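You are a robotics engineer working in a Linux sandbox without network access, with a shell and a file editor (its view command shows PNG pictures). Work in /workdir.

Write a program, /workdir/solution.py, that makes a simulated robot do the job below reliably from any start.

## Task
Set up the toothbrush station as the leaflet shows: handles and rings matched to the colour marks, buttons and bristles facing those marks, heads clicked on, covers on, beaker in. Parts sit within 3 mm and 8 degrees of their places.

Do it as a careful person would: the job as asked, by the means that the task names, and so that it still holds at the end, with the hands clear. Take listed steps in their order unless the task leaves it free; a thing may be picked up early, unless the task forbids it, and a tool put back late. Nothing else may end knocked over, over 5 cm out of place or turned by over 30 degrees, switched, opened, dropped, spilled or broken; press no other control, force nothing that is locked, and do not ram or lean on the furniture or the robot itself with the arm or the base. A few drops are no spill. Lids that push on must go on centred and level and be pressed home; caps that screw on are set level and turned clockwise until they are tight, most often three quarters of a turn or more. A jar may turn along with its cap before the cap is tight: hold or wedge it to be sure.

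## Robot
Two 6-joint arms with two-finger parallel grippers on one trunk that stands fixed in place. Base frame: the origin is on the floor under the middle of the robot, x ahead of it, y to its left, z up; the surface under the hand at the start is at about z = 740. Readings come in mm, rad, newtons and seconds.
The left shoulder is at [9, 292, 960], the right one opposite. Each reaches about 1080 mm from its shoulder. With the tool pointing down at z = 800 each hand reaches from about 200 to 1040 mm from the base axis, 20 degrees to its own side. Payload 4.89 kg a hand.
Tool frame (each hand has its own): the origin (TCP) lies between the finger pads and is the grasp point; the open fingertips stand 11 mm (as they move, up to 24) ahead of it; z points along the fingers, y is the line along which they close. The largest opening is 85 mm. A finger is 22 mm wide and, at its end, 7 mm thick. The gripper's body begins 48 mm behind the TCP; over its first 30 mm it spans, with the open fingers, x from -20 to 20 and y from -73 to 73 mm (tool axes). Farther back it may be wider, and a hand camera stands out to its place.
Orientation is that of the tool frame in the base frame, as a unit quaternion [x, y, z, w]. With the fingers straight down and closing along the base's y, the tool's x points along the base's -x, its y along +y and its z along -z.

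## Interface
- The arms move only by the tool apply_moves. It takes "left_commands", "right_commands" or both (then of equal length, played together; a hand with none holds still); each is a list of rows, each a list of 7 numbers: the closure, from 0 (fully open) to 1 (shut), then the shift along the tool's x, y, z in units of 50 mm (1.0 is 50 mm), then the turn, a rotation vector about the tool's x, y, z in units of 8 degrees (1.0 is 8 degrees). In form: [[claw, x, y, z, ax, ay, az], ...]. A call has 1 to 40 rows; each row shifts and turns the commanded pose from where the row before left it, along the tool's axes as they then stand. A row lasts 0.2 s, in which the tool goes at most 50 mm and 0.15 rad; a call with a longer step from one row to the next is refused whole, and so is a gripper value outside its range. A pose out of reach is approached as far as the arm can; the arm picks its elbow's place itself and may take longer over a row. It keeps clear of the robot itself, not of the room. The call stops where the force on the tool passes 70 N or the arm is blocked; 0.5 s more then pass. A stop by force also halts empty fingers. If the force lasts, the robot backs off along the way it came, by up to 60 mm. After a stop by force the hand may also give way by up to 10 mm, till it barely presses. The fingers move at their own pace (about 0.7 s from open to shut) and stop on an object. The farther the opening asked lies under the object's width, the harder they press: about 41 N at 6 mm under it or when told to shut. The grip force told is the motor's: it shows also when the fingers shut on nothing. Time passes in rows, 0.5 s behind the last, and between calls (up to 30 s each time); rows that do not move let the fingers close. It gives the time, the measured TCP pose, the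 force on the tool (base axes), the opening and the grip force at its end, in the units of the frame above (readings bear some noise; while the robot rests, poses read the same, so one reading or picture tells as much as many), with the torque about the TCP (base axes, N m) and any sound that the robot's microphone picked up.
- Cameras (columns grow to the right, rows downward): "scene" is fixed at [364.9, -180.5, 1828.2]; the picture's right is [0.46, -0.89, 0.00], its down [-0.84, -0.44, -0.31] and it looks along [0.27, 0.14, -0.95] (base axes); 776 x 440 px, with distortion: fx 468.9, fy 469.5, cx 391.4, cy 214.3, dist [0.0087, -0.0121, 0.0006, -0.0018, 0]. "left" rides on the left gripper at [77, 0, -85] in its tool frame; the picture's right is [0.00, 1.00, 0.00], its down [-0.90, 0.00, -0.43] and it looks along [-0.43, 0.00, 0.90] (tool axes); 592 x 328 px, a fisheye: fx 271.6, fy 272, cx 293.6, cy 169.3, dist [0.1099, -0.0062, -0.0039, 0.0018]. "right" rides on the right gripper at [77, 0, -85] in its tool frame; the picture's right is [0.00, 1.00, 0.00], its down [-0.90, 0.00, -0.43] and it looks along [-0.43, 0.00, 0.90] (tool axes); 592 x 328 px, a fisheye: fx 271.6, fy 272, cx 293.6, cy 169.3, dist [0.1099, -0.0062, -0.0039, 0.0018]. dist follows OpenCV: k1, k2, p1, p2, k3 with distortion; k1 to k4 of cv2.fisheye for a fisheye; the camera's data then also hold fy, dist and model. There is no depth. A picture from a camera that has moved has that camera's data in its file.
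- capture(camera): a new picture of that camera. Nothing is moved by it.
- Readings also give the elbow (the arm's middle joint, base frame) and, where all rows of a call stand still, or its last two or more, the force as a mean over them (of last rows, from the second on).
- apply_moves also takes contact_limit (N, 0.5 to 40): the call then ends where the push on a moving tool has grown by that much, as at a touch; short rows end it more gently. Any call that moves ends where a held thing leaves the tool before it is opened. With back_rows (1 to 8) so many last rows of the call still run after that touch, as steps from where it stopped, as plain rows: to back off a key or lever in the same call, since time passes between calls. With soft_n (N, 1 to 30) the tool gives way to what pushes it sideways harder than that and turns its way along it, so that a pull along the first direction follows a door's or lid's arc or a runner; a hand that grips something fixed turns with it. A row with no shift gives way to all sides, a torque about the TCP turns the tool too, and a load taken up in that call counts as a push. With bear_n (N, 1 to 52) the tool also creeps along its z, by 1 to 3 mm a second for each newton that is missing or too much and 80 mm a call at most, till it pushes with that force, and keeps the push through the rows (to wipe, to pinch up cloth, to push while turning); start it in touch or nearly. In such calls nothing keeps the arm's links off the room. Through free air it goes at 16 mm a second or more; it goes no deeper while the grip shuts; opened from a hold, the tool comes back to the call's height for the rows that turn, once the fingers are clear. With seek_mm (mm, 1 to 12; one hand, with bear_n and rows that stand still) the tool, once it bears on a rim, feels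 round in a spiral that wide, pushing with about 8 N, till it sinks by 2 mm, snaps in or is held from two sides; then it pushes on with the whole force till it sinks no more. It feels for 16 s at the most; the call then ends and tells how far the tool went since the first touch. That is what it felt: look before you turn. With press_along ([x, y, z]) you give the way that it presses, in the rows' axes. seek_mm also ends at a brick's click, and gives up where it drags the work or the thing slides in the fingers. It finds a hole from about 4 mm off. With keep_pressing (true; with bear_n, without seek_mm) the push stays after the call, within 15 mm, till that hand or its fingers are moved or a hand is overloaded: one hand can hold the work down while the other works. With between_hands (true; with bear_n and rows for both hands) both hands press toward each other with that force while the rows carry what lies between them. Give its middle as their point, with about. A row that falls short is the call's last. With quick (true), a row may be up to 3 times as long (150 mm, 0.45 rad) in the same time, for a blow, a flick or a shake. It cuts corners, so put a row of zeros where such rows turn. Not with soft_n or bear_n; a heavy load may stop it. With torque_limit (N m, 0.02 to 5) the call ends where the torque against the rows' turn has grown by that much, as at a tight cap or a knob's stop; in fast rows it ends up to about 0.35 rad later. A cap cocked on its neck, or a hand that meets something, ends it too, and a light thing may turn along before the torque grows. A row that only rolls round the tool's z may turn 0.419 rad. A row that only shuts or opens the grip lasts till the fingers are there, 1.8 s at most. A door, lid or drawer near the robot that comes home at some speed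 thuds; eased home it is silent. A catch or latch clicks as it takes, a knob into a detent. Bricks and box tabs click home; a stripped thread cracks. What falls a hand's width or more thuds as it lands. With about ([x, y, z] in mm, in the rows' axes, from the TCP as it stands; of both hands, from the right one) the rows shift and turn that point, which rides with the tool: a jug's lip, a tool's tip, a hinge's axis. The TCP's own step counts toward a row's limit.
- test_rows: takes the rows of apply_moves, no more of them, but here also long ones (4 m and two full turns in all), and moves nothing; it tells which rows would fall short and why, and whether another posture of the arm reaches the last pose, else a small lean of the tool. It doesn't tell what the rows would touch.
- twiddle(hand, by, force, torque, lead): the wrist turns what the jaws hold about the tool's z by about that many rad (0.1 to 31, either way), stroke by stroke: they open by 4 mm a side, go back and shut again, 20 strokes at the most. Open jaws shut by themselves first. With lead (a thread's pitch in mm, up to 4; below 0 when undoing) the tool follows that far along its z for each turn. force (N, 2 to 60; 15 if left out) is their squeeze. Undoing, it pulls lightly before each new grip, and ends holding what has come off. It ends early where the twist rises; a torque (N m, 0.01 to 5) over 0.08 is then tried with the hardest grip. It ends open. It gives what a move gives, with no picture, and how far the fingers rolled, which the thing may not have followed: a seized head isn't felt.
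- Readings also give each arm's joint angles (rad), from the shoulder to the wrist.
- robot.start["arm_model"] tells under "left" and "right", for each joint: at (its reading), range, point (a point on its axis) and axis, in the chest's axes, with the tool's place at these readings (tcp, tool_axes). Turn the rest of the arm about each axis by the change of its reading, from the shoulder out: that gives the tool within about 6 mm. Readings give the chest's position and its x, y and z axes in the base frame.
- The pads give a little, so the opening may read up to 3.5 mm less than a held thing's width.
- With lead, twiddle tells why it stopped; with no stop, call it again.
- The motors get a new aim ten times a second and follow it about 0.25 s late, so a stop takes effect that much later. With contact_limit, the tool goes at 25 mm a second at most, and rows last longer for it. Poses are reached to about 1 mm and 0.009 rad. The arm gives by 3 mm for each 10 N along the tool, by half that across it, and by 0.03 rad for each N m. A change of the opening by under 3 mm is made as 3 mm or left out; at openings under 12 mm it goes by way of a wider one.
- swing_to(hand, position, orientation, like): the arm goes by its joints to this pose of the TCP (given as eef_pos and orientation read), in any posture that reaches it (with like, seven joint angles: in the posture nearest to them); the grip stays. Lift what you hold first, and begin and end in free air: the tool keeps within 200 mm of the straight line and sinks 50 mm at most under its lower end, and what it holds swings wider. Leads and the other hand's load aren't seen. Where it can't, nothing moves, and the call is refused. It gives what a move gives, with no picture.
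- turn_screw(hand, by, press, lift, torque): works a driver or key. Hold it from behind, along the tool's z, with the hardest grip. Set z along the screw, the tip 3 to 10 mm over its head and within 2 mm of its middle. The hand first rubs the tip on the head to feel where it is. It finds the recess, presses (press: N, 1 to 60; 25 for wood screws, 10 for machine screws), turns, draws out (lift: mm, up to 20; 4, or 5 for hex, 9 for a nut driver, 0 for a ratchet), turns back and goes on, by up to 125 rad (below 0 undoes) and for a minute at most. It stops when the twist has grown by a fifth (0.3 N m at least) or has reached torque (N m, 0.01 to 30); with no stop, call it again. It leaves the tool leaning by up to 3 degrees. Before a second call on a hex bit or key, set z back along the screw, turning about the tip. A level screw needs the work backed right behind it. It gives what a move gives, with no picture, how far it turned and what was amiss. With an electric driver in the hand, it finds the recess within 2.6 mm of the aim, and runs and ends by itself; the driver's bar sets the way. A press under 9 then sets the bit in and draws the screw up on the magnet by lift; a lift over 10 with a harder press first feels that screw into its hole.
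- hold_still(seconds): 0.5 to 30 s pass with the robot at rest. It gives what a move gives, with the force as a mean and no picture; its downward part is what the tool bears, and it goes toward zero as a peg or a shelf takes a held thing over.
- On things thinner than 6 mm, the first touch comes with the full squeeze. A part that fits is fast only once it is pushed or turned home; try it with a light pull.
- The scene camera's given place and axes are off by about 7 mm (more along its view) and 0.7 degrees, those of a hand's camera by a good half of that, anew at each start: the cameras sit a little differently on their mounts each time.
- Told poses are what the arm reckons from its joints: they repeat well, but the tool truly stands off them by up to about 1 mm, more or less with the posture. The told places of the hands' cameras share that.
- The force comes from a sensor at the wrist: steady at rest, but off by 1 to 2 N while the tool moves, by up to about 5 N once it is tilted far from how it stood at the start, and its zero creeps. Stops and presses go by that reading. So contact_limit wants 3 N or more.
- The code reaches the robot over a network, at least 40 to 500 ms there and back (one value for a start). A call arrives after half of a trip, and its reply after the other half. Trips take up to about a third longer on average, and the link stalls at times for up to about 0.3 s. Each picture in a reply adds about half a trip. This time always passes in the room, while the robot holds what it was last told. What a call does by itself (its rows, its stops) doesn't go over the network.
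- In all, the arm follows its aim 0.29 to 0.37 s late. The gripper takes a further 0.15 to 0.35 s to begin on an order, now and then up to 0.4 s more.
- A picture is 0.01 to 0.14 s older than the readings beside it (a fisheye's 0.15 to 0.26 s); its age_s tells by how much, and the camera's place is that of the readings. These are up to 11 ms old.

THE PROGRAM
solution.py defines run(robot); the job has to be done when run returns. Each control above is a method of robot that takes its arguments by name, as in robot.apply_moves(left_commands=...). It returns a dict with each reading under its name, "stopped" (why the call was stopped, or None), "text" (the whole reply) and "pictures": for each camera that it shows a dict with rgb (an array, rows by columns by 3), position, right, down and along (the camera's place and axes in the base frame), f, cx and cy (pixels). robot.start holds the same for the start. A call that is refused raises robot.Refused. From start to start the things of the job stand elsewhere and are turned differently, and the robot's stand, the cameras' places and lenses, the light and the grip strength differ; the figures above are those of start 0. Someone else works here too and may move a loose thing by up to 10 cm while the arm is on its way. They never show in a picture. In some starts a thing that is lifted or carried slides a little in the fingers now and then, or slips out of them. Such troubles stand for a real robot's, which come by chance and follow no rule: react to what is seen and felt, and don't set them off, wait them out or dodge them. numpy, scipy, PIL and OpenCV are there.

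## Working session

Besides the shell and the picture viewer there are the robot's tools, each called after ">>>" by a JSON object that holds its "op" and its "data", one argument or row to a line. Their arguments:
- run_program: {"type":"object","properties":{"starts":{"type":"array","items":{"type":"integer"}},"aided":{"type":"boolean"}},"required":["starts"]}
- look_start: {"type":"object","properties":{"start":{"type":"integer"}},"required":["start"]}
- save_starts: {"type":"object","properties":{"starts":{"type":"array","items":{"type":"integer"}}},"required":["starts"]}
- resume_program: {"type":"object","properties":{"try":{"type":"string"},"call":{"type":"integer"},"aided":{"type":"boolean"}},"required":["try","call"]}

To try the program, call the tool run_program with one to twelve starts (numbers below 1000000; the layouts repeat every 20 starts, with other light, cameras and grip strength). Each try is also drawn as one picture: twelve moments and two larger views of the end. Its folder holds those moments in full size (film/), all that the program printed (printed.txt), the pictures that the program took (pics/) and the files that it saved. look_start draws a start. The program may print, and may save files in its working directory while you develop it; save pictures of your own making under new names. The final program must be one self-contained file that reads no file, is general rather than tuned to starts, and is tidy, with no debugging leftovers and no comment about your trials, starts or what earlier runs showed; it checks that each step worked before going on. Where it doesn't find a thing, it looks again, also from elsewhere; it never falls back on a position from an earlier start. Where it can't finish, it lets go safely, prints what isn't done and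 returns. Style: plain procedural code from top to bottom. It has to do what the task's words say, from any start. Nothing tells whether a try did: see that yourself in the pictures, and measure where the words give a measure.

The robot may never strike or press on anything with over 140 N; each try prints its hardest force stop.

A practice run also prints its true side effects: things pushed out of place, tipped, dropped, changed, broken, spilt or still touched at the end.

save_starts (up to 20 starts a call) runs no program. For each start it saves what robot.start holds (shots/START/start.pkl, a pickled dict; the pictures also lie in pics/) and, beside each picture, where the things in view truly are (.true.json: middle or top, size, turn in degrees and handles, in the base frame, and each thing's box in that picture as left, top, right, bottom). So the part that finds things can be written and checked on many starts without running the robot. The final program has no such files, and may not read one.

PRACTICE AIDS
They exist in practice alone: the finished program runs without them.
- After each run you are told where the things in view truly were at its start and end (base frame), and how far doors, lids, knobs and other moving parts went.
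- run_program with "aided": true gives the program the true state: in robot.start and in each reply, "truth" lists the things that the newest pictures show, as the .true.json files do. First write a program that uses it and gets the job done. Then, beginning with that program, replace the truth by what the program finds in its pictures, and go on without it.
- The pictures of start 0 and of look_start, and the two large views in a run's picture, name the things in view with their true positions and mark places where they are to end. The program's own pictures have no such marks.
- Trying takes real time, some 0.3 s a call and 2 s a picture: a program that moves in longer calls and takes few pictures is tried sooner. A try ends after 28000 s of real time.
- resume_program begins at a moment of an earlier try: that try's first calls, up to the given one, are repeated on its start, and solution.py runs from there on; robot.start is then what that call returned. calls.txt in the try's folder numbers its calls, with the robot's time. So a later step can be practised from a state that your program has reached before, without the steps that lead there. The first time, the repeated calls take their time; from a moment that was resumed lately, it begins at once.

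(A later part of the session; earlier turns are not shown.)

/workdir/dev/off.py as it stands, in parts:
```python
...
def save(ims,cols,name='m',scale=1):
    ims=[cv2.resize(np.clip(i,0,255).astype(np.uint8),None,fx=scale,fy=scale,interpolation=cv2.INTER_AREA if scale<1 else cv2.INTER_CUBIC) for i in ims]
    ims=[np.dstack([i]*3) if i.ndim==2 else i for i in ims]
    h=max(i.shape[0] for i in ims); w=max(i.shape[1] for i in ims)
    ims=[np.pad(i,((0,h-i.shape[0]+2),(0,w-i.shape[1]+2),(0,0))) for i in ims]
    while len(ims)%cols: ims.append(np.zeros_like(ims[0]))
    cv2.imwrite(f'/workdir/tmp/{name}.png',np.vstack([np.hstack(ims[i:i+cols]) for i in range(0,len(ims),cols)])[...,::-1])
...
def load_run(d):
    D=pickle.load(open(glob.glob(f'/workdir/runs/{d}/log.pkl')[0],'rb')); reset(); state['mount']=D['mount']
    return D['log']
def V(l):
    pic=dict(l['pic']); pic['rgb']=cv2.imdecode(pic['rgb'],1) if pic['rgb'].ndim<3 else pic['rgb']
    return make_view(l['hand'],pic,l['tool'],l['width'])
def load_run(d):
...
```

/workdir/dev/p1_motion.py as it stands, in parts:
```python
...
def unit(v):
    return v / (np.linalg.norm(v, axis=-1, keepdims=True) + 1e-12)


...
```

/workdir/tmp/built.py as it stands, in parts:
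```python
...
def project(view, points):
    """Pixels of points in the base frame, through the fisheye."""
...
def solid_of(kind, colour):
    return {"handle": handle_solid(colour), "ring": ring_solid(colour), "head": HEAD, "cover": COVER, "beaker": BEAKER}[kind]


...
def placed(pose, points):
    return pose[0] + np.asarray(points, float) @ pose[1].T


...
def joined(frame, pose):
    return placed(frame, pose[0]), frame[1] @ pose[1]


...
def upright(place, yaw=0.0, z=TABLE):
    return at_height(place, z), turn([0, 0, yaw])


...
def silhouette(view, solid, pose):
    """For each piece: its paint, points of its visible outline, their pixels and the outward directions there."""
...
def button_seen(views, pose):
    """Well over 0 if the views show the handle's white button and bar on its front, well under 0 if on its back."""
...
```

```bash
cd /workdir && cat dev/p7_work.py dev/dbg1.py dev/off.py dev/build.py
```

```text
# ---------------------------------------------------------------- picking up and holding

def let_go(robot, part, plan):
    set_fingers(robot, plan["hand"], open_width(part["kind"], plan["width"]))
    state["held"] = None


def pick_up(robot, part, plan, views):
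    """Goes down to a standing part, looking at it on the way, and grips it. Returns its pose in the tool frame."""
    hand, kind, solid = plan["hand"], part["kind"], shaded(part["solid"])
    over_top = length_of(solid) - GRIPS[kind][0] + 24
    close_views = []
    let_go(robot, part, plan)
    for lift in (over_top + 55, over_top + 10, 0):
        place, axes = tool_on(part["pose"], kind, plan["yaw"], plan["pitch"])
        if not close_views:
            stopped = travel(robot, hand, place + UP * lift, axes)
        else:
            above = at_height(place, tool_pose(hand)[0][2]), axes
            stopped = move(robot, hand, above, (place + UP * lift, axes), step=5.0, contact_limit=4)
        close_views.append(look(robot, hand))
        pose = part["pose"]
        if kind in ("handle", "head"):
            pose = fit(views + close_views, solid, pose, (2, 2, 0, 0, 0, 5), (2, 1, 0.7))
        pose = fit(close_views[-2:], solid, pose, (2, 2, 0, 0, 0, 0), (2, 1, 0.7))
        if stopped or agreement(close_views[-1:], solid, pose, 1.0) < 0.25:
            return None
        part["pose"] = pose
    place, axes = tool_on(part["pose"], kind, plan["yaw"], plan["pitch"])
    shift, twist = relative(tool_pose(hand), (place, axes))
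    if np.linalg.norm(shift[:2]) > 1.3 or np.linalg.norm(turn_of(twist)) > 2:
        move(robot, hand, (place, axes), step=2.0, contact_limit=4)
    if abs(set_fingers(robot, hand, plan["width"] - GRIPS[kind][2]) - plan["width"]) > 2.2:
        let_go(robot, part, plan)
        return None
    view = look(robot, hand)
    place, axes = relative(view["tool"], part["pose"])
    pose = fit([view], solid, joined(view["tool"], (place * [1, 0, 1], axes)), (0.3, 0.3, 0, 0, 0, 0), (1.2, 0.7))
    state["held"], part["pose"] = part, None
    return relative(view["tool"], pose)


def is_holding(hand):
    return state["reading"][hand + "_gripper_width"] > state["opening"][hand] + 1.3


def measure_held(view, part, held):
    """The pose of the held part in the tool frame: as it was, unless the view shows that it slid, swung or spun."""
    tool, solid = view["tool"], shaded(part["solid"])
    pads = placed(tool, UP * 12), pointing_down(yaw_of(tool[1]))
    known = joined(tool, held)
    best, to_beat = known, agreement([view], solid, known, 0.6) * 1.15 + 0.05
    changes = [(slide, 0, 0) for slide in (0, -5, 5, 10, 15, 20, 26)] + [(0, swing, 0) for swing in (-12, -5, 5, 12)]
    if part["kind"] == "head":
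        changes += [(slide, 0, spin) for slide in (0, 6, 12) for spin in (-40, -25, -12, 12, 25, 40)]
    for slide, swing, spin in changes:
        place, axes = nudged(known, pads, np.array([0, 0, slide, 0, swing, 0.0]))
        pose = fit([view], solid, (place, axes @ turn([0, 0, spin])), (0, 0.2, 4, 0, 2, 6 if spin else 0), (3, 1.5, 0.7), pads)
        share = agreement([view], solid, pose, 0.6) - (0.02 if spin else 0)
        if share > to_beat:
            best, to_beat = pose, share
    return relative(tool, best)


# ---------------------------------------------------------------- putting in place

# For each kind: how high its foot ends over the handle's foot (the beaker's: over the table), and how high
# over that it may still be once its fit guides it.
FITS = {"handle": (0.0, 13.0), "ring": (118.0, 5.5), "head": (127.0, 18.5), "cover": (118.0, 11.5), "beaker": (22.0, 7.5)}
SEARCH = np.array([(0, 0), (1, 0), (-1, 0), (0, 0), (0, 1), (0, -1), (2, 0), (-2, 0), (1, 1), (-1, -1), (1, -1), (-1, 1)], float)


def stack_of(slot):
    return [thing for thing in state["things"] if thing["slot"] == slot]


def place_for(kind, slot):
    """The pose in which a part is to end, by the base alone."""
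    spot = (SEAT, 0, FITS[kind][0]) if kind == "beaker" else (SOCKETS[slot], 0, 14 + FITS[kind][0])
    return joined(state["base"]["pose"], (np.array(spot), np.eye(3)))


def measure_goal(views, kind, slot):
    """The pose in which a part is to end, from close views of the handle that takes it, which may lean in its socket."""
    goal = place_for(kind, slot)
    if kind in ("handle", "beaker") or not views:
        return goal
    solid = [(paint, points + UP * FITS[thing["kind"]][0]) for thing in stack_of(slot) for paint, points in shaded(thing["solid"])]
    solid[0] = solid[0][0], np.maximum(solid[0][1], [-99, -99, 30])
    foot = fit(views, solid, place_for("handle", slot), (0.2, 0.2, 0, 1, 1, 0), (2.5, 1.2, 0.6))
    return at_height(placed(foot, UP * (145 if kind == "head" else 127)), goal[0][2]), goal[1]


def tool_for(goal, held, lift, shift=(0.0, 0.0)):
    """The tool pose that holds the part so high over the goal, shifted along and across the fingers."""
    place, axes = joined(goal, inverse(held))
    across = unit(axes[:, 1] * [1, 1, 0])
    return place + UP * lift + np.cross(UP, across) * shift[0] + across * shift[1], axes


def height_over(goal, hand, held):
    return placed(tool_pose(hand), held[0])[2] - goal[0][2]


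def bring_over(robot, part, plan, slot, held):
    """Carries the part to just over its place. Returns that place, if it was found, and the part's pose in the hand."""
    hand, kind, base = plan["hand"], part["kind"], state["base"]
    spin = turn([0, 0, plan["last yaw"] - plan["yaw"]])
    views = []
    for _ in range(9):
        goal = measure_goal(views[1:], kind, slot)
        goal = goal[0], goal[1] @ spin
        if len(views) == 3:
            return goal, held
        if views:
            move(robot, hand, tool_for(goal, held, ENTRY[kind] + (30 if len(views) == 1 else 7)), step=5.0, contact_limit=5)
        else:
            place, axes = tool_for(goal, held, 0)
            travel(robot, hand, at_height(place, TRAVEL_HEIGHT), axes, hanging=held[0][2])
        if not is_holding(hand):
            break
        view = look(robot, hand)
        held, before = measure_held(view, part, held), base["pose"]
        views.append(without(view, part["solid"], joined(view["tool"], held)))
        if not follow_fixture(base, views[-2:]) or np.linalg.norm(base["pose"][0] - before[0]) > 6:
            views = []
    return None, held


def lower_into_place(robot, part, plan, goal, held):
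    """Lowers the part gently, a little further aside each time it meets a rim. Tells whether its fit now guides it."""
    hand, kind = plan["hand"], part["kind"]
    for shift in SEARCH * (1.6 if kind in ("ring", "beaker") else 1.2):
        height = ENTRY[kind] + 4
        move(robot, hand, tool_for(goal, held, height, shift), step=2.0, contact_limit=5)
        stopped = None
        if kind == "cover":
            bristles = goal[0] - state["base"]["pose"][1][:, 1] * 1.5, goal[1]
            stopped = move(robot, hand, tool_for(bristles, held, height, shift), tool_for(bristles, held, 62, shift),
                           tool_for(goal, held, 45, shift), step=2.5, contact_limit=4, rest=0)
            stopped = stopped or move(robot, hand, tool_for(goal, held, 14), step=5.0, contact_limit=4)
        if not stopped:
            last = tool_for(goal, held, 6 if kind == "head" else -1.5, shift * (kind != "cover"))
            move(robot, hand, last, step=1.5, contact_limit=4)
        if is_holding(hand):
            held = measure_held(look(robot, hand), part, held)
        if (8 if kind == "head" else -5) < height_over(goal, hand, held) < FITS[kind][1]:
            return True, held
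        if not is_holding(hand):
            break
        rise(robot, hand, tool_pose(hand)[0][2] + max(3, height - height_over(goal, hand, held)), step=5.0)
    return False, held


def press(robot, hand, force):
    """Presses straight down; tells whether something snapped."""
    state["snapped"] = False
    play(robot, hand, [[closure(hand), 0, 0, 0, 0, 0, 0]] * 10, bear_n=force, press_along=(-UP @ tool_pose(hand)[1]).tolist())
    return state["snapped"]


def click_home(robot, part, plan, goal):
    """Pushes a head down its shaft until it snaps: by its stem, and if that is not enough, with the fingertips on its top."""
    hand = plan["hand"]
    snapped = press(robot, hand, 28) or press(robot, hand, 35)
    let_go(robot, part, plan)
    if snapped:
        return True
    top = goal[0] + UP * (length_of(HEAD) + finger_reach(0))
    rise(robot, hand, top[2] + 25, step=10.0)
    set_fingers(robot, hand, 0)
    axes = pointing_down(yaw_of(tool_pose(hand)[1]))
    move(robot, hand, (top + UP * 25, axes))
    snapped = move(robot, hand, (top - UP, axes), step=2.0, contact_limit=4) and (press(robot, hand, 42) or press(robot, hand, 52))
    rise(robot, hand, top[2] + 20, step=10.0)
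    let_go(robot, part, plan)
    return bool(snapped)


def measure_placed(views, part, goal):
    """How high over the goal a part stands that was let go there; None if it is not there."""
    solid = shaded(part["solid"])
    poses = [fit(views, solid, (goal[0] + UP * lift, goal[1]), (0.05, 0.05, 4, 0, 0, 0), (3, 1.5, 0.7)) for lift in (0, 4.5, 9, 15)]
    shares = [agreement(views, solid, pose, 1.2) for pose in poses]
    return poses[int(np.argmax(shares))][0][2] - goal[0][2] if max(shares) > 0.2 else None


def settle_cover(robot, part, plan, goal):
    """A cover that rests on the ring is shifted a little and let go again, until it drops over the ring."""
    hand = plan["hand"]
    for shift in SEARCH * 0.7:
        height = measure_placed([look(robot, hand)], part, goal)
        if height is None or height < 4.5:
            return
        set_fingers(robot, hand, plan["width"] - GRIPS["cover"][2])
        place, axes = tool_pose(hand)
        aim = tool_for(goal, relative((place, axes), (at_height(place, goal[0][2] + height), goal[1])), 0, shift)[0]
        move(robot, hand, (place + UP * 1.5, axes), (at_height(aim, place[2] + 1.5), axes), step=1.5)
        rise(robot, hand, place[2] - 9, step=1.5, contact_limit=3)
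        let_go(robot, part, plan)


def free_spot(near):
    """A place on the table with room around it."""
    grid = grid_over((440.0, 760.0, -420.0, 480.0), CELL)
    room = ndimage.distance_transform_edt(heights_over(grid) < 3) * CELL
    merit = np.minimum(room, 95) - 0.1 * np.linalg.norm(grid - near[:2], axis=-1)
    return grid.reshape(-1, 2)[merit.argmax()]


def put_down(robot, part, plan, held):
    """Stands the held part on a free place of the table."""
    hand = plan["hand"]
    if is_holding(hand):
        spot = at_height(free_spot(tool_pose(hand)[0]), TABLE)
        goal = upright(spot, posture(hand, spot, FINGERS_DOWN)[0] - yaw_of(inverse(held)[1]))
        travel(robot, hand, *tool_for(goal, held, 45), hanging=held[0][2])
    if is_holding(hand):
        held = measure_held(look(robot, hand), part, held)
        move(robot, hand, tool_for(goal, held, 30), tool_for(goal, held, -6), step=2.0, contact_limit=3)
        part["pose"] = goal
    let_go(robot, part, plan)


def install(robot, part, slot, hand):
    """Brings one part to its place; tells whether it sits there."""
    kind = part["kind"]
    views = check_up_on(robot, hand, part)
    plan = views and plan_move(part, place_for(kind, slot), stack_of(slot), [hand])
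    held = plan and pick_up(robot, part, plan, views)
    if not held:
        return False
    rise(robot, hand, tool_pose(hand)[0][2] + 30, step=8.0, rest=0)
    goal, held = bring_over(robot, part, plan, slot, held) if is_holding(hand) else (None, held)
    guided, held = lower_into_place(robot, part, plan, goal, held) if goal else (False, held)
    if not guided:
        put_down(robot, part, plan, held)
        return False
    if kind == "head":
        part["clicked"] = click_home(robot, part, plan, goal)
    else:
        let_go(robot, part, plan)
    if kind == "cover":
        settle_cover(robot, part, plan, goal)
    views = [look(robot, hand)]
    rise(robot, hand, max(tool_pose(hand)[0][2] + 20, goal[0][2] + length_of(part["solid"]) + 45), step=15.0)
    height = measure_placed(views + [look(robot, hand)], part, goal)
    if height is not None:
        part["pose"], part["slot"] = (goal[0] + UP * height * (height > 4.5), goal[1]), slot
    return height is not None and height < 4.5


# ---------------------------------------------------------------- the job

def open_slots(kind):
    slots = [len(SOCKETS)] if kind == "beaker" else range(len(SOCKETS))
    return [slot for slot in slots if all(thing["kind"] != kind for thing in stack_of(slot))]


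def next_job(kind):
    """Of the loose parts of this kind and the places open for them: a part, its slot and the hand for it."""
    jobs = []
    for slot in open_slots(kind):
        parts = [thing for thing in state["things"] if thing["kind"] == kind and thing["pose"] and thing["slot"] is None
                 and (thing["colour"] is None or thing["colour"] == state["marks"][slot])]
        plans = [(plan_move(part, place_for(kind, slot), stack_of(slot)), part, slot) for part in parts]
        plans = [entry for entry in plans if entry[0]]
        if plans:
            jobs.append(max(plans, key=lambda entry: entry[0]["merit"]))
    if not jobs:
        return None
    plan, part, slot = (max if kind in ("handle", "ring") else min)(jobs, key=lambda entry: entry[0]["merit"])
    return part, slot, plan["hand"]


def run(robot):
    start_up(robot)
    survey(robot)
    for kind in FITS:
        surveys = 0
        for _ in range(10):
            if not open_slots(kind):
                break
            job = next_job(kind)
            if job:
                install(robot, *job)
            elif surveys < 1:
                look_again(robot)
                surveys += 1
        if open_slots(kind):
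            break
    for hand in SIDE:
        park(robot, hand)


# ---- dev logging (not part of the final program)
import pickle, time, traceback
LOG=[]; CALLS=[]; _f=open('out.txt','w'); CTX={'tag':'','truth':[],'calls':0}
np.set_printoptions(precision=1,suppress=True,linewidth=200)
def P(*a):
    _f.write(' '.join(('%.2f'%x if isinstance(x,(float,np.floating)) else str(x)) for x in a)+'\n'); _f.flush()
def nm(p): return p['kind']+(' '+p['colour'] if p['colour'] else '')
def vs_truth(part,pose,truth=None,axes=np.eye(3)):
    if not pose: return 'None'
    k=part['kind']; c=placed(pose,[0,-0.9 if k=='head' else 0,{'handle':74.5,'ring':4.5,'head':35,'cover':42,'beaker':41,'base':17}.get(k,0)])
    L=[t for t in (truth or CTX['truth'] or []) if ' '+k in t['name'] and (not part['colour'] or part['colour'] in t['name'])]
    if not L: return ''
    t=min(L,key=lambda t:np.linalg.norm(t['centre']-c)); d=c-t['centre']
    if np.linalg.norm(d)>30 and k=='head': return ''
    return 'err%s'%(d@axes)+(' yaw%+.0f'%wrap(yaw_of(pose[1])-t['yaw']) if k in('handle','head','base') else '')+(' truetilt%d'%t['tilt'] if t['tilt']>1 else '')
class Spy:
    def __init__(s,r): s.r=r; s.start=r.start; s.Refused=r.Refused
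    def capture(s,**k):
        c=s.r.capture(**k); CTX['calls']+=1; CTX['truth']=c.get('truth'); h=k['camera']
        pic=dict(c['pictures'][h]); pic['rgb']=cv2.imencode('.png',pic['rgb'])[1]
        LOG.append(dict(hand=h,tag=CTX['tag'],tool=tool_pose(h),pic=pic,truth=c.get('truth'),width=state['reading'][h+'_gripper_width'],call=CTX['calls'],t=state['reading']['clock'],F=state['reading'][h+'_ft_force'],M=state['reading'][h+'_moment'])); return c
    def apply_moves(s,**k):
        r=s.r.apply_moves(**k); CTX['calls']+=1; h='left' if 'left_commands' in k else 'right'
        CALLS.append((CTX['calls'],CTX['tag'],h,{q:v for q,v in k.items() if 'commands' not in q},{q:r.get(q) for q in ('clock','stopped','heard',h+'_eef_pos',h+'_orientation',h+'_ft_force',h+'_moment',h+'_gripper_width',h+'_gripper_force')}))
        if (r['stopped'] and 'as much as was asked' not in r['stopped']) or (r.get('heard') and CTX['tag']!='press'): P('      !! call',CTX['calls'],'t',r['clock'],CTX['tag'],np.array(r[h+'_eef_pos']),'F',np.array(r[h+'_ft_force']),'w',r[h+'_gripper_width'],(r['stopped'] or '')[:110],r.get('heard',''))
        return r
def spy(name,after=None,before=None):
    if name not in globals(): return
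    f=globals()[name]
    def g(*a,**k):
        old=CTX['tag']; CTX['tag']=name if name not in('measure_held','measure_goal','measure_placed') else old
        if before: before(*a,**k)
        r=f(*a,**k)
        if after: after(r,*a,**k)
        CTX['tag']=old; return r
    globals()[name]=g
def _held(r,view,part,held):
    LOG[-1].update(held=r,before=held,part=nm(part))
    tv=vs_truth(part,joined(view['tool'],r),None,view['tool'][1]); import re
    if abs(r[0]-held[0]).max()>1e-6 or any(abs(float(x))>2 for x in re.findall(r'-?\d+\.\d*',tv)): P('    held #%d'%(len(LOG)-1),r[0],'moved',(r[0]-held[0]),turn_of(r[1]@held[1].T),'ag',agreement([view],shaded(part['solid']),joined(view['tool'],r),.5),vs_truth(part,joined(view['tool'],r),None,view['tool'][1]),'tilt %.0f'%tilt_of(view['tool'][1]@r[1]),'w',view['opening'])
def _survey(r,robot):
    P('survey',r,'mount',state['mount']); TT=[t for l in LOG for t in l['truth'] or []]
    if TT: P('  ','; '.join(nm(t)+' '+vs_truth(t,t['pose'],TT) for t in state['things']))
    else: P('  missing',[nm(t) for t in state['things'] if not t['pose']])
def _inst(robot,part,slot,hand):
    P('== install',nm(part),'slot',slot,'call',CTX['calls'],'t',state['reading']['clock'],part['pose'][0],hand)
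spy('survey',_survey)
spy('look_again',lambda r,robot:P('== look_again #%d'%(len(LOG)-1),'call',CTX['calls'],'missing',[nm(t) for t in state['things'] if not t['pose']]))
spy('install',lambda r,*a:P('   ->',r),_inst)
spy('check_up_on',lambda r,robot,hand,part:P('  check #%d'%(len(LOG)-1),len(r),r and vs_truth(part,part['pose']),'ag',r and agreement(r,part['solid'],part['pose'],1.2),'button %.1f'%button_seen(r,part['pose']) if r and part['kind']=='handle' else ''))
def _pick(r,robot,part,plan,*a):
    if r: LOG[-1].update(held=r,before=r,part=nm(part))
    P('  pick #%d'%(len(LOG)-1),r and r[0],'w',state['reading'][plan['hand']+'_gripper_width'],state['reading'][plan['hand']+'_gripper_force'],r and vs_truth(part,joined(tool_pose(plan['hand']),r)),[plan[k] for k in('yaw','last yaw','pitch')],'clear',plan['clearance'])
spy('pick_up',_pick)
spy('measure_held',_held)
spy('bring_over',lambda r,robot,part,plan,slot,held:P('    goal',r[0] and relative(place_for(part['kind'],slot),r[0])[0],'base',vs_truth(state['base'],state['base']['pose'])))
spy('lower_into_place',lambda r,robot,part,plan,goal,held:P('  lowered #%d'%(len(LOG)-1),r[0],height_over(goal,plan['hand'],r[1])))
spy('press',lambda r,robot,hand,force:P('  press',force,r,'F',state['reading'][hand+'_ft_force'][2],'z',tool_pose(hand)[0][2]))
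spy('click_home')
spy('settle_cover')
spy('put_down',lambda r,robot,part,*a:P('  put_down',part['pose'] and part['pose'][0]))
spy('measure_placed',lambda r,views,part,goal:P('  placed #%d'%(len(LOG)-1),r,vs_truth(part,goal)))
_run=run
def run(robot):
    t0=time.time()
    try: _run(Spy(robot))
    except Exception: P(traceback.format_exc())
    P('end t',state['reading']['clock'],'calls',CTX['calls'],'real',time.time()-t0,'cpu',time.process_time())
    pickle.dump(dict(log=LOG,calls=CALLS,mount=state['mount']),open('log.pkl','wb'))
# offline helpers
import sys,glob,pickle,json,time
sys.path.insert(0,'/workdir/dev')
import build
exec(compile(build.source(),'/workdir/tmp/built.py','exec')); open('/workdir/tmp/built.py','w').write(build.source())
np.set_printoptions(precision=2,suppress=True,linewidth=200)
def reset():
    class R: start=pickle.load(open('/workdir/shots/0/start.pkl','rb'))
    start_up(R)
reset()
def survey_log(s): return pickle.load(open(sorted(glob.glob(f'/workdir/runs/0[01][089]_start{s}/log.pkl'))[0],'rb'))
def view_of(l): return make_view(l['hand'],l['pic'],l['tool'],l['width'])
def truth_of(log):
    T={}
    for l in log:
        for t in l['truth'] or []: T[(t['name'],tuple(t['centre']))]=t
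    return list(T.values())
def save(ims,cols,name='m',scale=1):
    ims=[cv2.resize(np.clip(i,0,255).astype(np.uint8),None,fx=scale,fy=scale,interpolation=cv2.INTER_AREA if scale<1 else cv2.INTER_CUBIC) for i in ims]
    ims=[np.dstack([i]*3) if i.ndim==2 else i for i in ims]
    h=max(i.shape[0] for i in ims); w=max(i.shape[1] for i in ims)
    ims=[np.pad(i,((0,h-i.shape[0]+2),(0,w-i.shape[1]+2),(0,0))) for i in ims]
    while len(ims)%cols: ims.append(np.zeros_like(ims[0]))
    cv2.imwrite(f'/workdir/tmp/{name}.png',np.vstack([np.hstack(ims[i:i+cols]) for i in range(0,len(ims),cols)])[...,::-1])
def draw(v,solid,pose,crop=None,sc=4,reach=.7,im=None):
    E=find_edges(v,solid,pose,reach); uv=project(v,placed(pose,E[0]))
    c=project(v,placed(pose,np.vstack([p for _,p in solid]))); c=((c.min(0)+c.max(0))/2).astype(int)
    x0,y0=(c-crop if crop else (0,0)); w,h=(2*crop,2*crop) if crop else (592,328)
    M=np.array([[sc,0,-x0*sc],[0,sc,-y0*sc]],float)
    im=cv2.warpAffine(np.clip(v['rgb'],0,255).astype(np.uint8),M,(int(w*sc),int(h*sc)),flags=cv2.INTER_CUBIC)
    for p,q,wt in zip(uv,E[1],E[3]):
        cv2.circle(im,tuple(((p-[x0,y0])*sc).round().astype(int).tolist()),0,(255,0,0),-1)
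        if wt>.2: cv2.circle(im,tuple(((q-[x0,y0])*sc).round().astype(int).tolist()),0,(255,255,0),-1)
    return im
def cal_views(s):
    reset(); state['mount']=dict(pickle.load(open('/workdir/dev/cal20.pkl','rb'))[s]); log=survey_log(s)
    return [view_of(l) for l in log],truth_of(log)
def kind_of(t):
    n=t['name']
    for k in ('handle','ring','head','cover','beaker'):
        if ' '+k in n: return k,(n.split()[0] if k in('handle','ring') else None)
    return 'base',None
def residuals(V,S,p,R=None,reach=1.0):
    R={} if R is None else R
    for v in V:
        E=find_edges(v,S,p,reach); e=-misses(v,p,E)*np.linalg.norm(placed(p,E[0])-v['place'],axis=1)/272
        zs=np.unique(np.vstack([q for _,q in S])[:,2].round(1)); zs=zs if len(zs)<12 else zs[(zs<50)]
        for q,ee,w in zip(E[0],e,E[3]):
            k=np.argmin(abs(zs-q[2])); key=(float(zs[k]),'rim') if abs(zs[k]-q[2])<.06 else (float(q[2]//15*15+7.5),'side')
            R.setdefault(key+(int(np.hypot(*q[:2])/4),) if key[1]=='rim' and len(S)>1 and S[0][0]!='any' and abs(q[2]-8.5)<1 else key,[]).append((ee,w))
    return R
def show_res(R): print('   '+'; '.join(f'{k} n{len(a)} w{a[:,1].mean():.2f} {np.median(a[a[:,1]>.3,0]):+.2f}' for k in sorted(R) for a in [np.array(R[k])] if (a[:,1]>.3).sum()>8).replace("'",""))
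def load_run(d):
    D=pickle.load(open(glob.glob(f'/workdir/runs/{d}/log.pkl')[0],'rb')); reset(); state['mount']=D['mount']
    return D['log']
def V(l):
    pic=dict(l['pic']); pic['rgb']=cv2.imdecode(pic['rgb'],1) if pic['rgb'].ndim<3 else pic['rgb']
    return make_view(l['hand'],pic,l['tool'],l['width'])
def load_run(d):
    import os
    D=pickle.load(open(f'/workdir/runs/{d}/log.pkl','rb')); reset(); L=D['log']; state['mount']=D['mount']; load_run.calls=D.get('calls')
    if int(d[:3])<=18:
        f=f'/workdir/runs/{d}/mount.pkl'
        if not os.path.exists(f):
            state['mount']={h:np.zeros(6) for h in SIDE}; Vs=[V(l) for l in L[:22]]
            tb=[t for t in truth_of(L[:22]) if 'base' in t['name']][0]; p=upright(tb['centre'],tb['yaw'])
            state['base']=dict(pose=p,solid=base_solid(read_marks(Vs,p)))
            for h in SIDE: measure_mount(h,[v for v in Vs if v['hand']==h])
            pickle.dump(state['mount'],open(f,'wb'))
        state['mount']=pickle.load(open(f,'rb'))
    return L
import sys,glob
def source(extra=()):
    return ''.join(open(f).read() for f in sorted(glob.glob('/workdir/dev/p[0-9]_*.py'))+list(extra))
if __name__=='__main__':
    open('/workdir/solution.py','w').write(source(sys.argv[1:]))
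```

```bash
cd /workdir && cat tmp/sec.sh; cat tmp/crop.py; echo; grep -n -A14 "install handle purple" runs/019_start13/out.txt | head -60; grep -n -B1 -A14 "press" runs/019_start13/out.txt | grep -n -E "press|install|->" 
```

```text
#!/bin/bash
# sec.sh run "pattern"
awk -v p="$2" '/^== /{on=($0~p)} on' runs/$1/out.txt | sed "s/np.float64//g; s/'merit': [0-9.]*, //; s/'//g; s/, width: [0-9.]*//; s/  */ /g; s/\[ /[/g" | cut -c1-${3:-190}
# crop.py run idx... : crops round the fingers
exec(open('/workdir/dev/off.py').read())
L=load_run(sys.argv[1]); ims=[]
for a in sys.argv[2:]:
    l=L[int(a)]; v=V(l); im=255*(v['rgb']/255)**.7
    im=cv2.resize(im[110:328,233:353],None,fx=2.2,fy=2.2,interpolation=cv2.INTER_CUBIC)
    if 'held' in l:
        k=l['part'].split(); S=solid_of(k[0],k[-1])
        for _,_,px,_ in silhouette(v,S,joined(v['tool'],l['held'])):
            for p in px[::2]: cv2.circle(im,tuple(((p-[233,110]+.5)*2.2-.5).round().astype(int).tolist()),0,(255,0,0),-1)
    cv2.putText(im,a,(3,14),0,.5,(255,255,0)); ims.append(im)
save(ims,7)

24:== install handle purple slot 2 call 137 t 270.20 [780.5  18.  740. ] left
25-  check #67 7 err[-0.2  0.   0.5] yaw+180 ag 0.55 button 0.1
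26-  pick #71 [  0.1  -0.3 119.3] w 26.90 36.10 err[-0.1 -0.1 -0.5] yaw-178 [0, 0, 0] clear 29.46
27-    goal [0. 0. 0.] base err[ 0.2 -0.9  0. ] yaw+0
28-  lowered #75 True -0.10
29-  placed #77 -0.06 err[-0.8 -0.9  0.5] yaw-178
30-   -> True
31-== install ring green slot 0 call 176 t 350.70 [552.7  55.5 740. ] left
32-  check #80 3 err[ 0.7 -1.2  0.5] ag 0.61 
33-  pick #84 [-0.2  0.1 26.8] w 21.10 17.50 err[0.9 0.4 0.5] [0, 0, 0] clear 31.48
34-    goal [-0.3  0.7  0. ] base err[ 0.3 -0.3  0. ] yaw+0
35-  lowered #88 True 0.20
36-  placed #90 0.52 err[ 0.7 -1.   0.5]
37-   -> True
38-== install ring orange slot 1 call 205 t 401.60 [845.   92.9 740. ] left
2:64:  press 28 False F 27.60 z 917.50
3:65:  press 35 True F 34.90 z 911.90
5:67-   -> True
6:68-== install head slot 1 call 330 t 646.30 [ 552.3 -285.7  748. ] right
11:73:  press 28 False F 27.70 z 918.80
12:74:  press 35 True F 35.10 z 911.40
14:76-   -> True
15:77-== install head slot 2 call 362 t 711.80 [ 551.7 -175.3  748. ] right
20:82:  press 28 False F 25.30 z 913.30
21:83:  press 35 False F 32.70 z 912.10
23:85-   -> True
24:86-== install head slot 3 call 400 t 787.60 [ 550.9 -120.9  748. ] right
29:91:  press 28 False F 27.40 z 918.10
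30:92:  press 35 True F 35.70 z 912.30
32:94-   -> True
33:95-== install cover slot 0 call 431 t 843.70 [780.7 -73.1 740. ] right
40:102-   -> True
41:103-== install cover slot 1 call 463 t 906.60 [ 694.5 -239.   740. ] right
```

```bash
cd /workdir && for s in 6 7 9; do echo "#### $s"; awk '/install cover/{p=1} /install beaker/{p=0} p' runs/019_start$s/out.txt | cut -c1-170; done | head -190
```

```text
#### 6
== install cover slot 0 call 421 t 932.20 [ 616.1 -207.   740. ] right
  check #187 3 err[-0.6  0.9  0. ] ag 0.62 
  pick #191 [-0.3  0.1 74.7] w 26.00 17.40 err[-0.1  0.1  0. ] [0, 180, 0] clear 34.45
    goal [-0.2  0.7  0. ] base err[-0.8  0.3  0. ] yaw-0
  lowered #195 True -0.40
  placed #196 0.15 err[-0.5  1.  -0. ]
  placed #198 0.01 err[-0.5  1.  -0. ]
   -> True
== install cover slot 1 call 453 t 1001.60 [794.6 -45.9 740. ] right
  check #201 3 err[-0.7  1.4  0. ] ag 0.64 
  pick #205 [ 0.2 -0.1 75.7] w 26.00 18.00 err[-0.5  0.9  0. ] [0, 180, 0] clear 29.39
    goal [-0.2 -0.4  0. ] base err[-0.9  0.4  0. ] yaw-0
  lowered #209 True 0.00
  placed #210 1.12 err[-0.1  0.3 -0. ]
  placed #212 0.97 err[-0.1  0.3 -0. ]
   -> True
== install cover slot 2 call 485 t 1064.10 [ 946.  -296.9  740. ] right
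  check #215 3 err[0.1 0.9 0. ] ag 0.65 
  pick #219 [12.  -0.1 73.3] w 26.40 17.20 err[ 0.6  1.  -0. ] [30, 180, 10] clear 16.68
    goal [0.5 0.6 0. ] base err[-0.9  0.5  0. ] yaw-0
  lowered #223 True 8.60
  placed #224 8.44 err[-0.   1.9 -9. ]
  placed #225 7.38 err[-0.   1.9 -9. ]
  placed #226 0.80 err[-1.  -0.1 -0. ]
  placed #228 0.76 err[-1.  -0.1 -0. ]
   -> True
== install cover slot 3 call 527 t 1139.30 [864.2   8.3 740. ] right
  check #231 3 err[-0.8  1.4  0. ] ag 0.64 
  pick #235 [24.8 -0.2 71.4] w 26.00 17.50 err[-0.5  1.1 -0. ] [30, 180, 20] clear 26.44
    held #236 [30.8  0.  67.6] moved [ 6.   0.2 -3.8] [-0.   6.3 -0. ] ag 0.39 err[ 1.7  1.2 -1.9] tilt 6 w 26.00
    goal [ 1.5 -0.5  0. ] base err[-0.3  0.8  0. ] yaw-0
  lowered #239 True 10.64
  placed #240 10.65 err[-3.9 -3.  -9. ] truetilt2
  placed #241 10.96 err[-3.9 -3.  -9. ]
  placed #242 10.57 err[-3.9 -1.  -9. ]
  placed #243 10.62 err[-3.9 -2.  -9. ] truetilt2
  placed #244 10.38 err[-2.9 -1.  -9. ]
  placed #245 10.44 err[-3.9 -2.  -9. ]
  placed #246 3.42 err[-3.9 -1.  -9. ]
  placed #248 10.33 err[-3.9 -1.  -9. ]
   -> False
#### 7
== install cover slot 0 call 412 t 871.50 [675.  -36.7 740. ] left
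  check #182 3 err[-0.2 -0.8  0. ] ag 0.61 
  pick #186 [-0.8 -0.1 74.6] w 26.10 21.60 err[ 1.1 -0.   0. ] [0, 180, 0] clear 35.52
    goal [-2.  -0.1  0. ] base err[-1.1 -0.6  0. ] yaw-0
    held #190 [ 5.3  0.  74.3] moved [ 6.   0.1 -0.3] [ 0.   5.5 -0. ] ag 0.62 err[ 0.9 -0.8  0.4] tilt 6 w 26.10
  lowered #190 True 8.83
  placed #191 8.24 err[ 1.5  0.5 -9. ]
  placed #192 0.87 err[ 0.5 -0.5 -0. ]
  placed #194 0.79 err[ 0.5 -0.5 -0. ]
   -> True
== install cover slot 1 call 451 t 951.00 [ 834.2 -153.9  740. ] right
  check #197 3 err[-0.3 -1.2  0. ] ag 0.65 
  pick #201 [12.7 -0.1 73.8] w 26.10 22.40 err[0.5 0.3 0. ] [45, 180, 10] clear 16.98
    goal [-0.   0.1  0. ] base err[-0.5 -0.7  0. ] yaw-0
  lowered #205 True -0.00
  placed #206 0.56 err[ 0.3 -0.8 -0. ]
  placed #208 0.26 err[ 0.3 -0.8 -0. ]
   -> True
== install cover slot 2 call 485 t 1014.80 [839.5 -98.  740. ] right
  check #211 3 err[ 0.5 -0.7  0. ] ag 0.69 
  pick #215 [12.3 -0.  74.2] w 26.40 23.30 err[ 0.8 -0.2  0. ] [0, 180, 10] clear 29.66
    goal [ 0.6 -0.1  0. ] base err[-0.  -0.8  0. ] yaw-0
  lowered #219 True 8.50
  placed #220 9.34 err[-0.7  0.7 -9. ]
  placed #221 9.22 err[-0.7  0.7 -9. ]
  placed #222 8.59 err[ 1.3 -0.3 -9. ]
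  placed #223 9.74 err[-0.7  0.7 -9. ]
  placed #224 0.72 err[-0.7 -0.3 -0. ]
  placed #226 0.70 err[-0.7 -0.3 -0. ]
   -> True
== install cover slot 3 call 537 t 1096.60 [913.3 105.7 740. ] left
  check #229 3 err[ 0.5 -0.2  0. ] ag 0.57 
  pick #233 [12.8 -0.2 73.9] w 25.70 23.50 err[ 0.8 -1.3  0. ] [330, 180, 10] clear 7.17
    held #234 [18.1 -0.  71.3] moved [ 5.4  0.2 -2.7] [0.  5.2 0. ] ag 0.50 err[ 0.9 -0.6 -1.5] tilt 5 w 25.70
    goal [-0.1 -0.1  0. ] base err[-1.2 -0.5  0. ] yaw-0
  lowered #237 True 10.80
  placed #238 12.64 err[-5.  -1.7 -9. ] truetilt2
  placed #239 12.10 err[-4.  -0.7 -9. ] truetilt2
  placed #240 11.70 err[-4.  -0.7 -9. ]
  placed #241 12.62 err[-5.  -1.7 -9. ]
  placed #242 11.67 err[-4.  -0.7 -9. ]
  placed #243 -1.02 err[-4.  -2.7 -8. ] truetilt3
  placed #245 -0.83 err[-4.  -2.7 -8. ] truetilt3
   -> True
#### 9
== install cover slot 0 call 414 t 859.40 [690.3 -81.1 740. ] left
  check #185 3 err[ 0.4 -0.7  0. ] ag 0.53 
  pick #189 [-0.3  0.2 75. ] w 26.30 18.80 err[1. 0. 0.] [0, 0, 0] clear 36.82
    goal [ 0.4 -0.1  0. ] base err[-0.1 -0.3  0. ] yaw-0
  lowered #193 True -0.40
  placed #194 0.90 err[ 0.   0.1 -0. ]
  placed #196 0.83 err[ 0.   0.1 -0. ]
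   -> True
== install cover slot 1 call 448 t 931.80 [ 400.3 -250.   740. ] right
  check #199 3 err[ 0.6 -0.8  0. ] ag 0.62 
  pick #203 [-0.2  0.3 74.6] w 26.30 18.80 err[1.1 0.4 0. ] [0, 0, 0] clear 29.13
    goal [0.5 0.4 0. ] base err[0.2 0.6 0. ] yaw-0
    held #207 [-13.2   0.4  71.5] moved [-13.    0.1  -3.1] [ -0. -12.  -0.] ag 0.48 err[-5.  -0.  -2.6] tilt 12 w 26.30
  lowered #207 True 3.66
  placed #208 1.32 err[-0.1 -0.  -0. ]
  placed #210 1.20 err[-0.1 -0.  -0. ]
   -> True
== install cover slot 2 call 482 t 996.20 [ 469.7 -180.5  740. ] right
  check #213 3 err[ 0.3 -0.2  0. ] ag 0.58 
  pick #217 [-1.   0.3 75.5] w 26.30 19.00 err[ 1.1 -0.3  0. ] [0, 0, 0] clear 28.21
    held #218 [-8.7  0.5 74.1] moved [-7.7  0.1 -1.3] [-0. -7.  0.] ag 0.49 err[-3.5 -0.  -0.6] tilt 7 w 26.30
    held #219 [-8.7  0.5 74.1] moved [ 0. -0. -0.] [ 0. -0. -0.] ag 0.48 err[-3.2  0.8 -0.4] truetilt7 tilt 0 w 26.30
    held #220 [-8.7  0.5 74.1] moved [-0.  0. -0.] [ 0.  0. -0.] ag 0.43 err[-3.2  0.4 -0.6] truetilt7 tilt 0 w 26.30
    goal [-0.4 -0.1  0. ] base err[ 0.2 -0.1  0. ] yaw-0
    held #221 [-8.7  0.5 74.1] moved [ 0. -0. -0.] [-0.  0.  0.] ag 0.43 err[-3.6  0.6 -0.2] truetilt7 tilt 0 w 26.30
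    held #222 [-8.7  0.5 74.1] moved [ 0. -0. -0.] [ 0.  0. -0.] ag 0.44 err[-2.9  0.5 -1.2] truetilt7 tilt 0 w 26.30
    held #223 [-8.7  0.5 74.1] moved [ 0.  0. -0.] [-0. -0.  0.] ag 0.44 err[-3.3  0.  -1.1] truetilt7 tilt 0 w 26.30
    held #224 [-8.7  0.5 74.1] moved [ 0. -0. -0.] [-0. -0.  0.] ag 0.43 err[-3.7  0.4 -0.4] truetilt6 tilt 0 w 26.30
    held #225 [-8.7  0.5 74.1] moved [ 0. -0. -0.] [ 0.  0. -0.] ag 0.43 err[-3.7 -0.  -0.5] truetilt7 tilt 0 w 26.30
    held #226 [-8.7  0.5 74.1] moved [ 0.  0. -0.] [ 0. -0. -0.] ag 0.44 err[-3.5  0.  -0.7] truetilt7 tilt 0 w 26.30
    held #227 [-8.7  0.5 74.1] moved [ 0.  0. -0.] [-0.  0.  0.] ag 0.44 err[-3.1  0.3 -0.2] truetilt7 tilt 0 w 26.30
    held #228 [-4.1  0.7 75.5] moved [4.6 0.2 1.3] [ 0.   4.  -0.1] ag 0.52 err[-0.4  0.2  0.7] truetilt3 tilt 4 w 26.30
  lowered #228 True 9.40
  placed #229 0.50 err[ 1.3 -4.7 -9. ]
  placed #231 1.40 err[ 1.3 -4.7 -9. ]
   -> True
== install cover slot 3 call 542 t 1086.30 [ 800.3 -128.4  740. ] right
  check #234 3 err[1.  0.2 0. ] ag 0.66 
  pick #238 [-0.5  0.3 75.8] w 25.60 18.40 err[1.8 0.2 0. ] [0, 0, 0] clear 29.10
    held #239 [-10.    0.3  74. ] moved [-9.5  0.  -1.8] [-0.  -8.6  0. ] ag 0.49 err[-4.1  0.5 -0.8] tilt 8 w 25.60
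    held #240 [-10.    0.3  74. ] moved [ 0. -0. -0.] [ 0.  0. -0.] ag 0.48 err[-3.6  0.4 -0.9] truetilt8 tilt 0 w 25.60
    held #241 [-10.    0.3  74. ] moved [ 0.  0. -0.] [0. 0. 0.] ag 0.44 err[-4.3  0.7 -1.2] truetilt9 tilt 0 w 25.60
    goal [-1.4 -0.1  0. ] base err[ 0.2 -0.2  0. ] yaw-0
    held #242 [-10.    0.3  74. ] moved [ 0. -0. -0.] [ 0.  0. -0.] ag 0.41 err[-4.2  0.9 -0.6] truetilt8 tilt 0 w 25.60
    held #243 [-10.    0.3  74. ] moved [ 0.  0. -0.] [-0. -0. -0.] ag 0.42 err[-3.7  0.8 -1. ] truetilt9 tilt 0 w 25.60
    held #244 [-10.    0.3  74. ] moved [-0. -0.  0.] [-0.  0.  0.] ag 0.44 err[-4.1  0.4 -1.2] truetilt8 tilt 0 w 25.60
    held #245 [-10.    0.3  74. ] moved [-0.  0.  0.] [-0.  0.  0.] ag 0.45 err[-3.7  0.3 -0.5] truetilt9 tilt 0 w 25.60
    held #246 [-10.    0.3  74. ] moved [-0. -0.  0.] [-0. -0.  0.] ag 0.43 err[-3.9  0.2 -0.6] truetilt9 tilt 0 w 25.60
    held #247 [-10.    0.3  74. ] moved [ 0. -0. -0.] [ 0. -0.  0.] ag 0.44 err[-4.   0.6 -0.8] truetilt9 tilt 0 w 25.60
    held #248 [-10.    0.3  74. ] moved [ 0.  0. -0.] [ 0.  0. -0.] ag 0.44 err[-3.6  0.6 -0.9] truetilt8 tilt 0 w 25.60
    held #249 [-10.    0.3  74. ] moved [ 0.  0. -0.] [ 0.  0. -0.] ag 0.45 err[-3.5 -0.1 -1. ] truetilt8 tilt 0 w 25.60
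    held #250 [-10.    0.3  74. ] moved [ 0. -0. -0.] [-0.  0. -0.] ag 0.42 err[-3.9  0.8 -1. ] truetilt8 tilt 0 w 25.60
    held #251 [-10.    0.3  74. ] moved [-0.  0.  0.] [-0. -0.  0.] ag 0.43 err[-3.7 -0.  -1.3] truetilt8 tilt 0 w 25.60
    held #252 [-10.    0.3  74. ] moved [-0. -0.  0.] [-0.  0.  0.] ag 0.44 err[-4.   0.6 -0.6] truetilt8 tilt 0 w 25.60
    held #253 [-10.    0.3  74. ] moved [ 0. -0. -0.] [-0.  0.  0.] ag 0.42 err[-4.4  0.5 -1.2] truetilt8 tilt 0 w 25.60
  lowered #253 False 83.26
    held #254 [ 0.4  0.3 75.7] moved [10.4 -0.1  1.7] [ 0.   9.7 -0. ] ag 0.51 err[-0.9  0.4  0.4] truetilt8 tilt 10 w 25.60
  put_down [612.  88. 740.]
   -> False
== install cover slot 3 call 616 t 1199.00 [612.  88. 740.] left
  check #257 3 err[-0.5 -0.9  0. ] ag 0.57 
  pick #261 [-1.2  0.1 75.3] w 25.60 18.60 err[0.2 0.5 0. ] [0, 0, 0] clear 29.14
    goal [-1.  -0.4  0. ] base err[ 0.  -0.2  0. ] yaw-0
  lowered #265 True 8.20
  placed #266 4.06 err[ 2.9 -2.1 -8. ] truetilt5
  placed #268 1.53 err[-0.1  0.9 -0. ]
   -> True
```

```bash
cd /workdir && cat > tmp/crop2.py <<'EOF'
# crop2.py run:idx ... : crops round the fingers, raw and with the outlines (red: held, green: before)
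exec(open('/workdir/dev/off.py').read())
ims=[];ims2=[];cur=None
for a in sys.argv[1:]:
    r,i=a.split(':')
    if r!=cur: L=load_run(r); cur=r
    l=L[int(i)]; v=V(l); im=255*(v['rgb']/255)**.7
    im=cv2.resize(im[130:328,243:343],None,fx=2.6,fy=2.6,interpolation=cv2.INTER_CUBIC); raw=im.copy()
    if 'held' in l:
        k=l['part'].split(); S=solid_of(k[0],k[-1])
        for key,col in (('before',(0,255,0)),('held',(255,0,0))):
          for _,_,px,_ in silhouette(v,S,joined(v['tool'],l[key])):
            for p in px[::2]: cv2.circle(im,tuple(((p-[243,130]+.5)*2.6-.5).round().astype(int).tolist()),0,col,-1)
    cv2.putText(raw,a[4:],(3,14),0,.5,(255,255,0)); ims.append(raw); ims2.append(im)
save(ims+ims2,len(ims))
EOF
python3 tmp/crop2.py 019_start9:217 019_start9:218 019_start9:239 019_start6:235 019_start6:236 019_start7:234 019_start7:190
```

```text
(no output)
```

View /workdir/tmp/m.png

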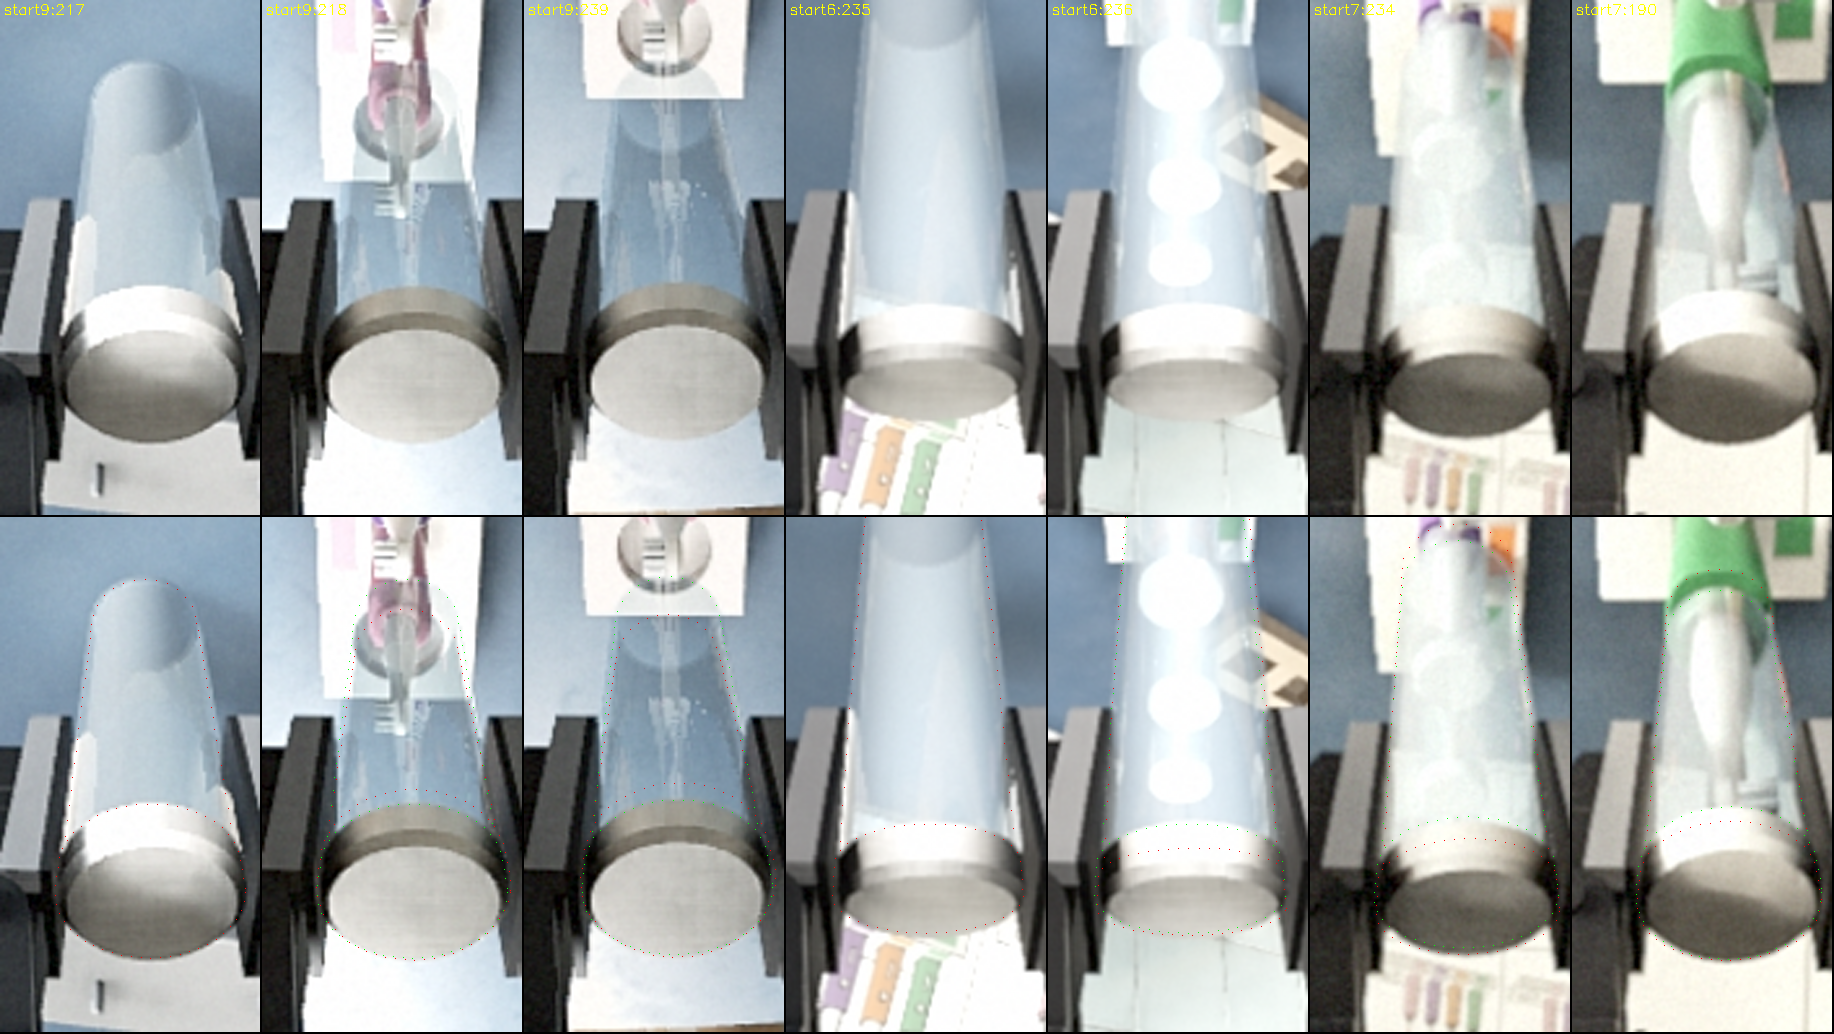

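```bash
cd /workdir && cat > tmp/c3.py <<'EOF'
exec(open('/workdir/dev/off.py').read())
L=load_run('019_start13'); ims=[]
t=[t for t in L[61]['truth'] if 'purple' in t['name'] and 'handle' in t['name']][0]; print(t['centre'],t['yaw'])
pose=upright(t['centre'],t['yaw'])
for i in range(61,72):
    v=V(L[i]); c=project(v,placed(pose,[0,0,70])); 
    M=np.array([[3,0,-(c[0]-40)*3],[0,3,-(c[1]-60)*3]]); im=cv2.warpAffine(v['rgb'],M,(240,360),flags=cv2.INTER_CUBIC)
    f=-unit(v['place']-placed(pose,[0,0,70]))@pose[1][:,1]
    cv2.putText(im,'%d f%.2f b%.2f'%(i,f,button_seen([v],pose)),(3,14),0,.5,(255,0,0)); ims.append(im)
    print(i,v['place'],f)
save(ims,6)
EOF
python3 tmp/c3.py
```

```text
[781.0, 18.0, 814.0] 63.0
61 [ 632.01  -84.6  1088.6 ] -0.2594067066813756
62 [ 612.79   80.91 1088.44] -0.5385431577521971
63 [ 734.2   192.11 1088.84] -0.3636271641749838
64 [ 880.35 -133.96 1112.56] 0.4463921875538388
65 [ 584.08  122.32 1077.11] -0.6405439000504182
66 [ 845.9  -162.73 1106.63] 0.3958416415822297
67 [ 559.97   -7.19 1077.6 ] -0.5330687204581993
68 [ 816.18   84.58 1052.46] 0.00439892905415038
69 [ 815.33   84.54 1007.57] 0.0017874188652756517
70 [814.53  85.86 943.85] -0.00607408598849946
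71 [814.53  85.86 943.95] -0.006070649081079473
```

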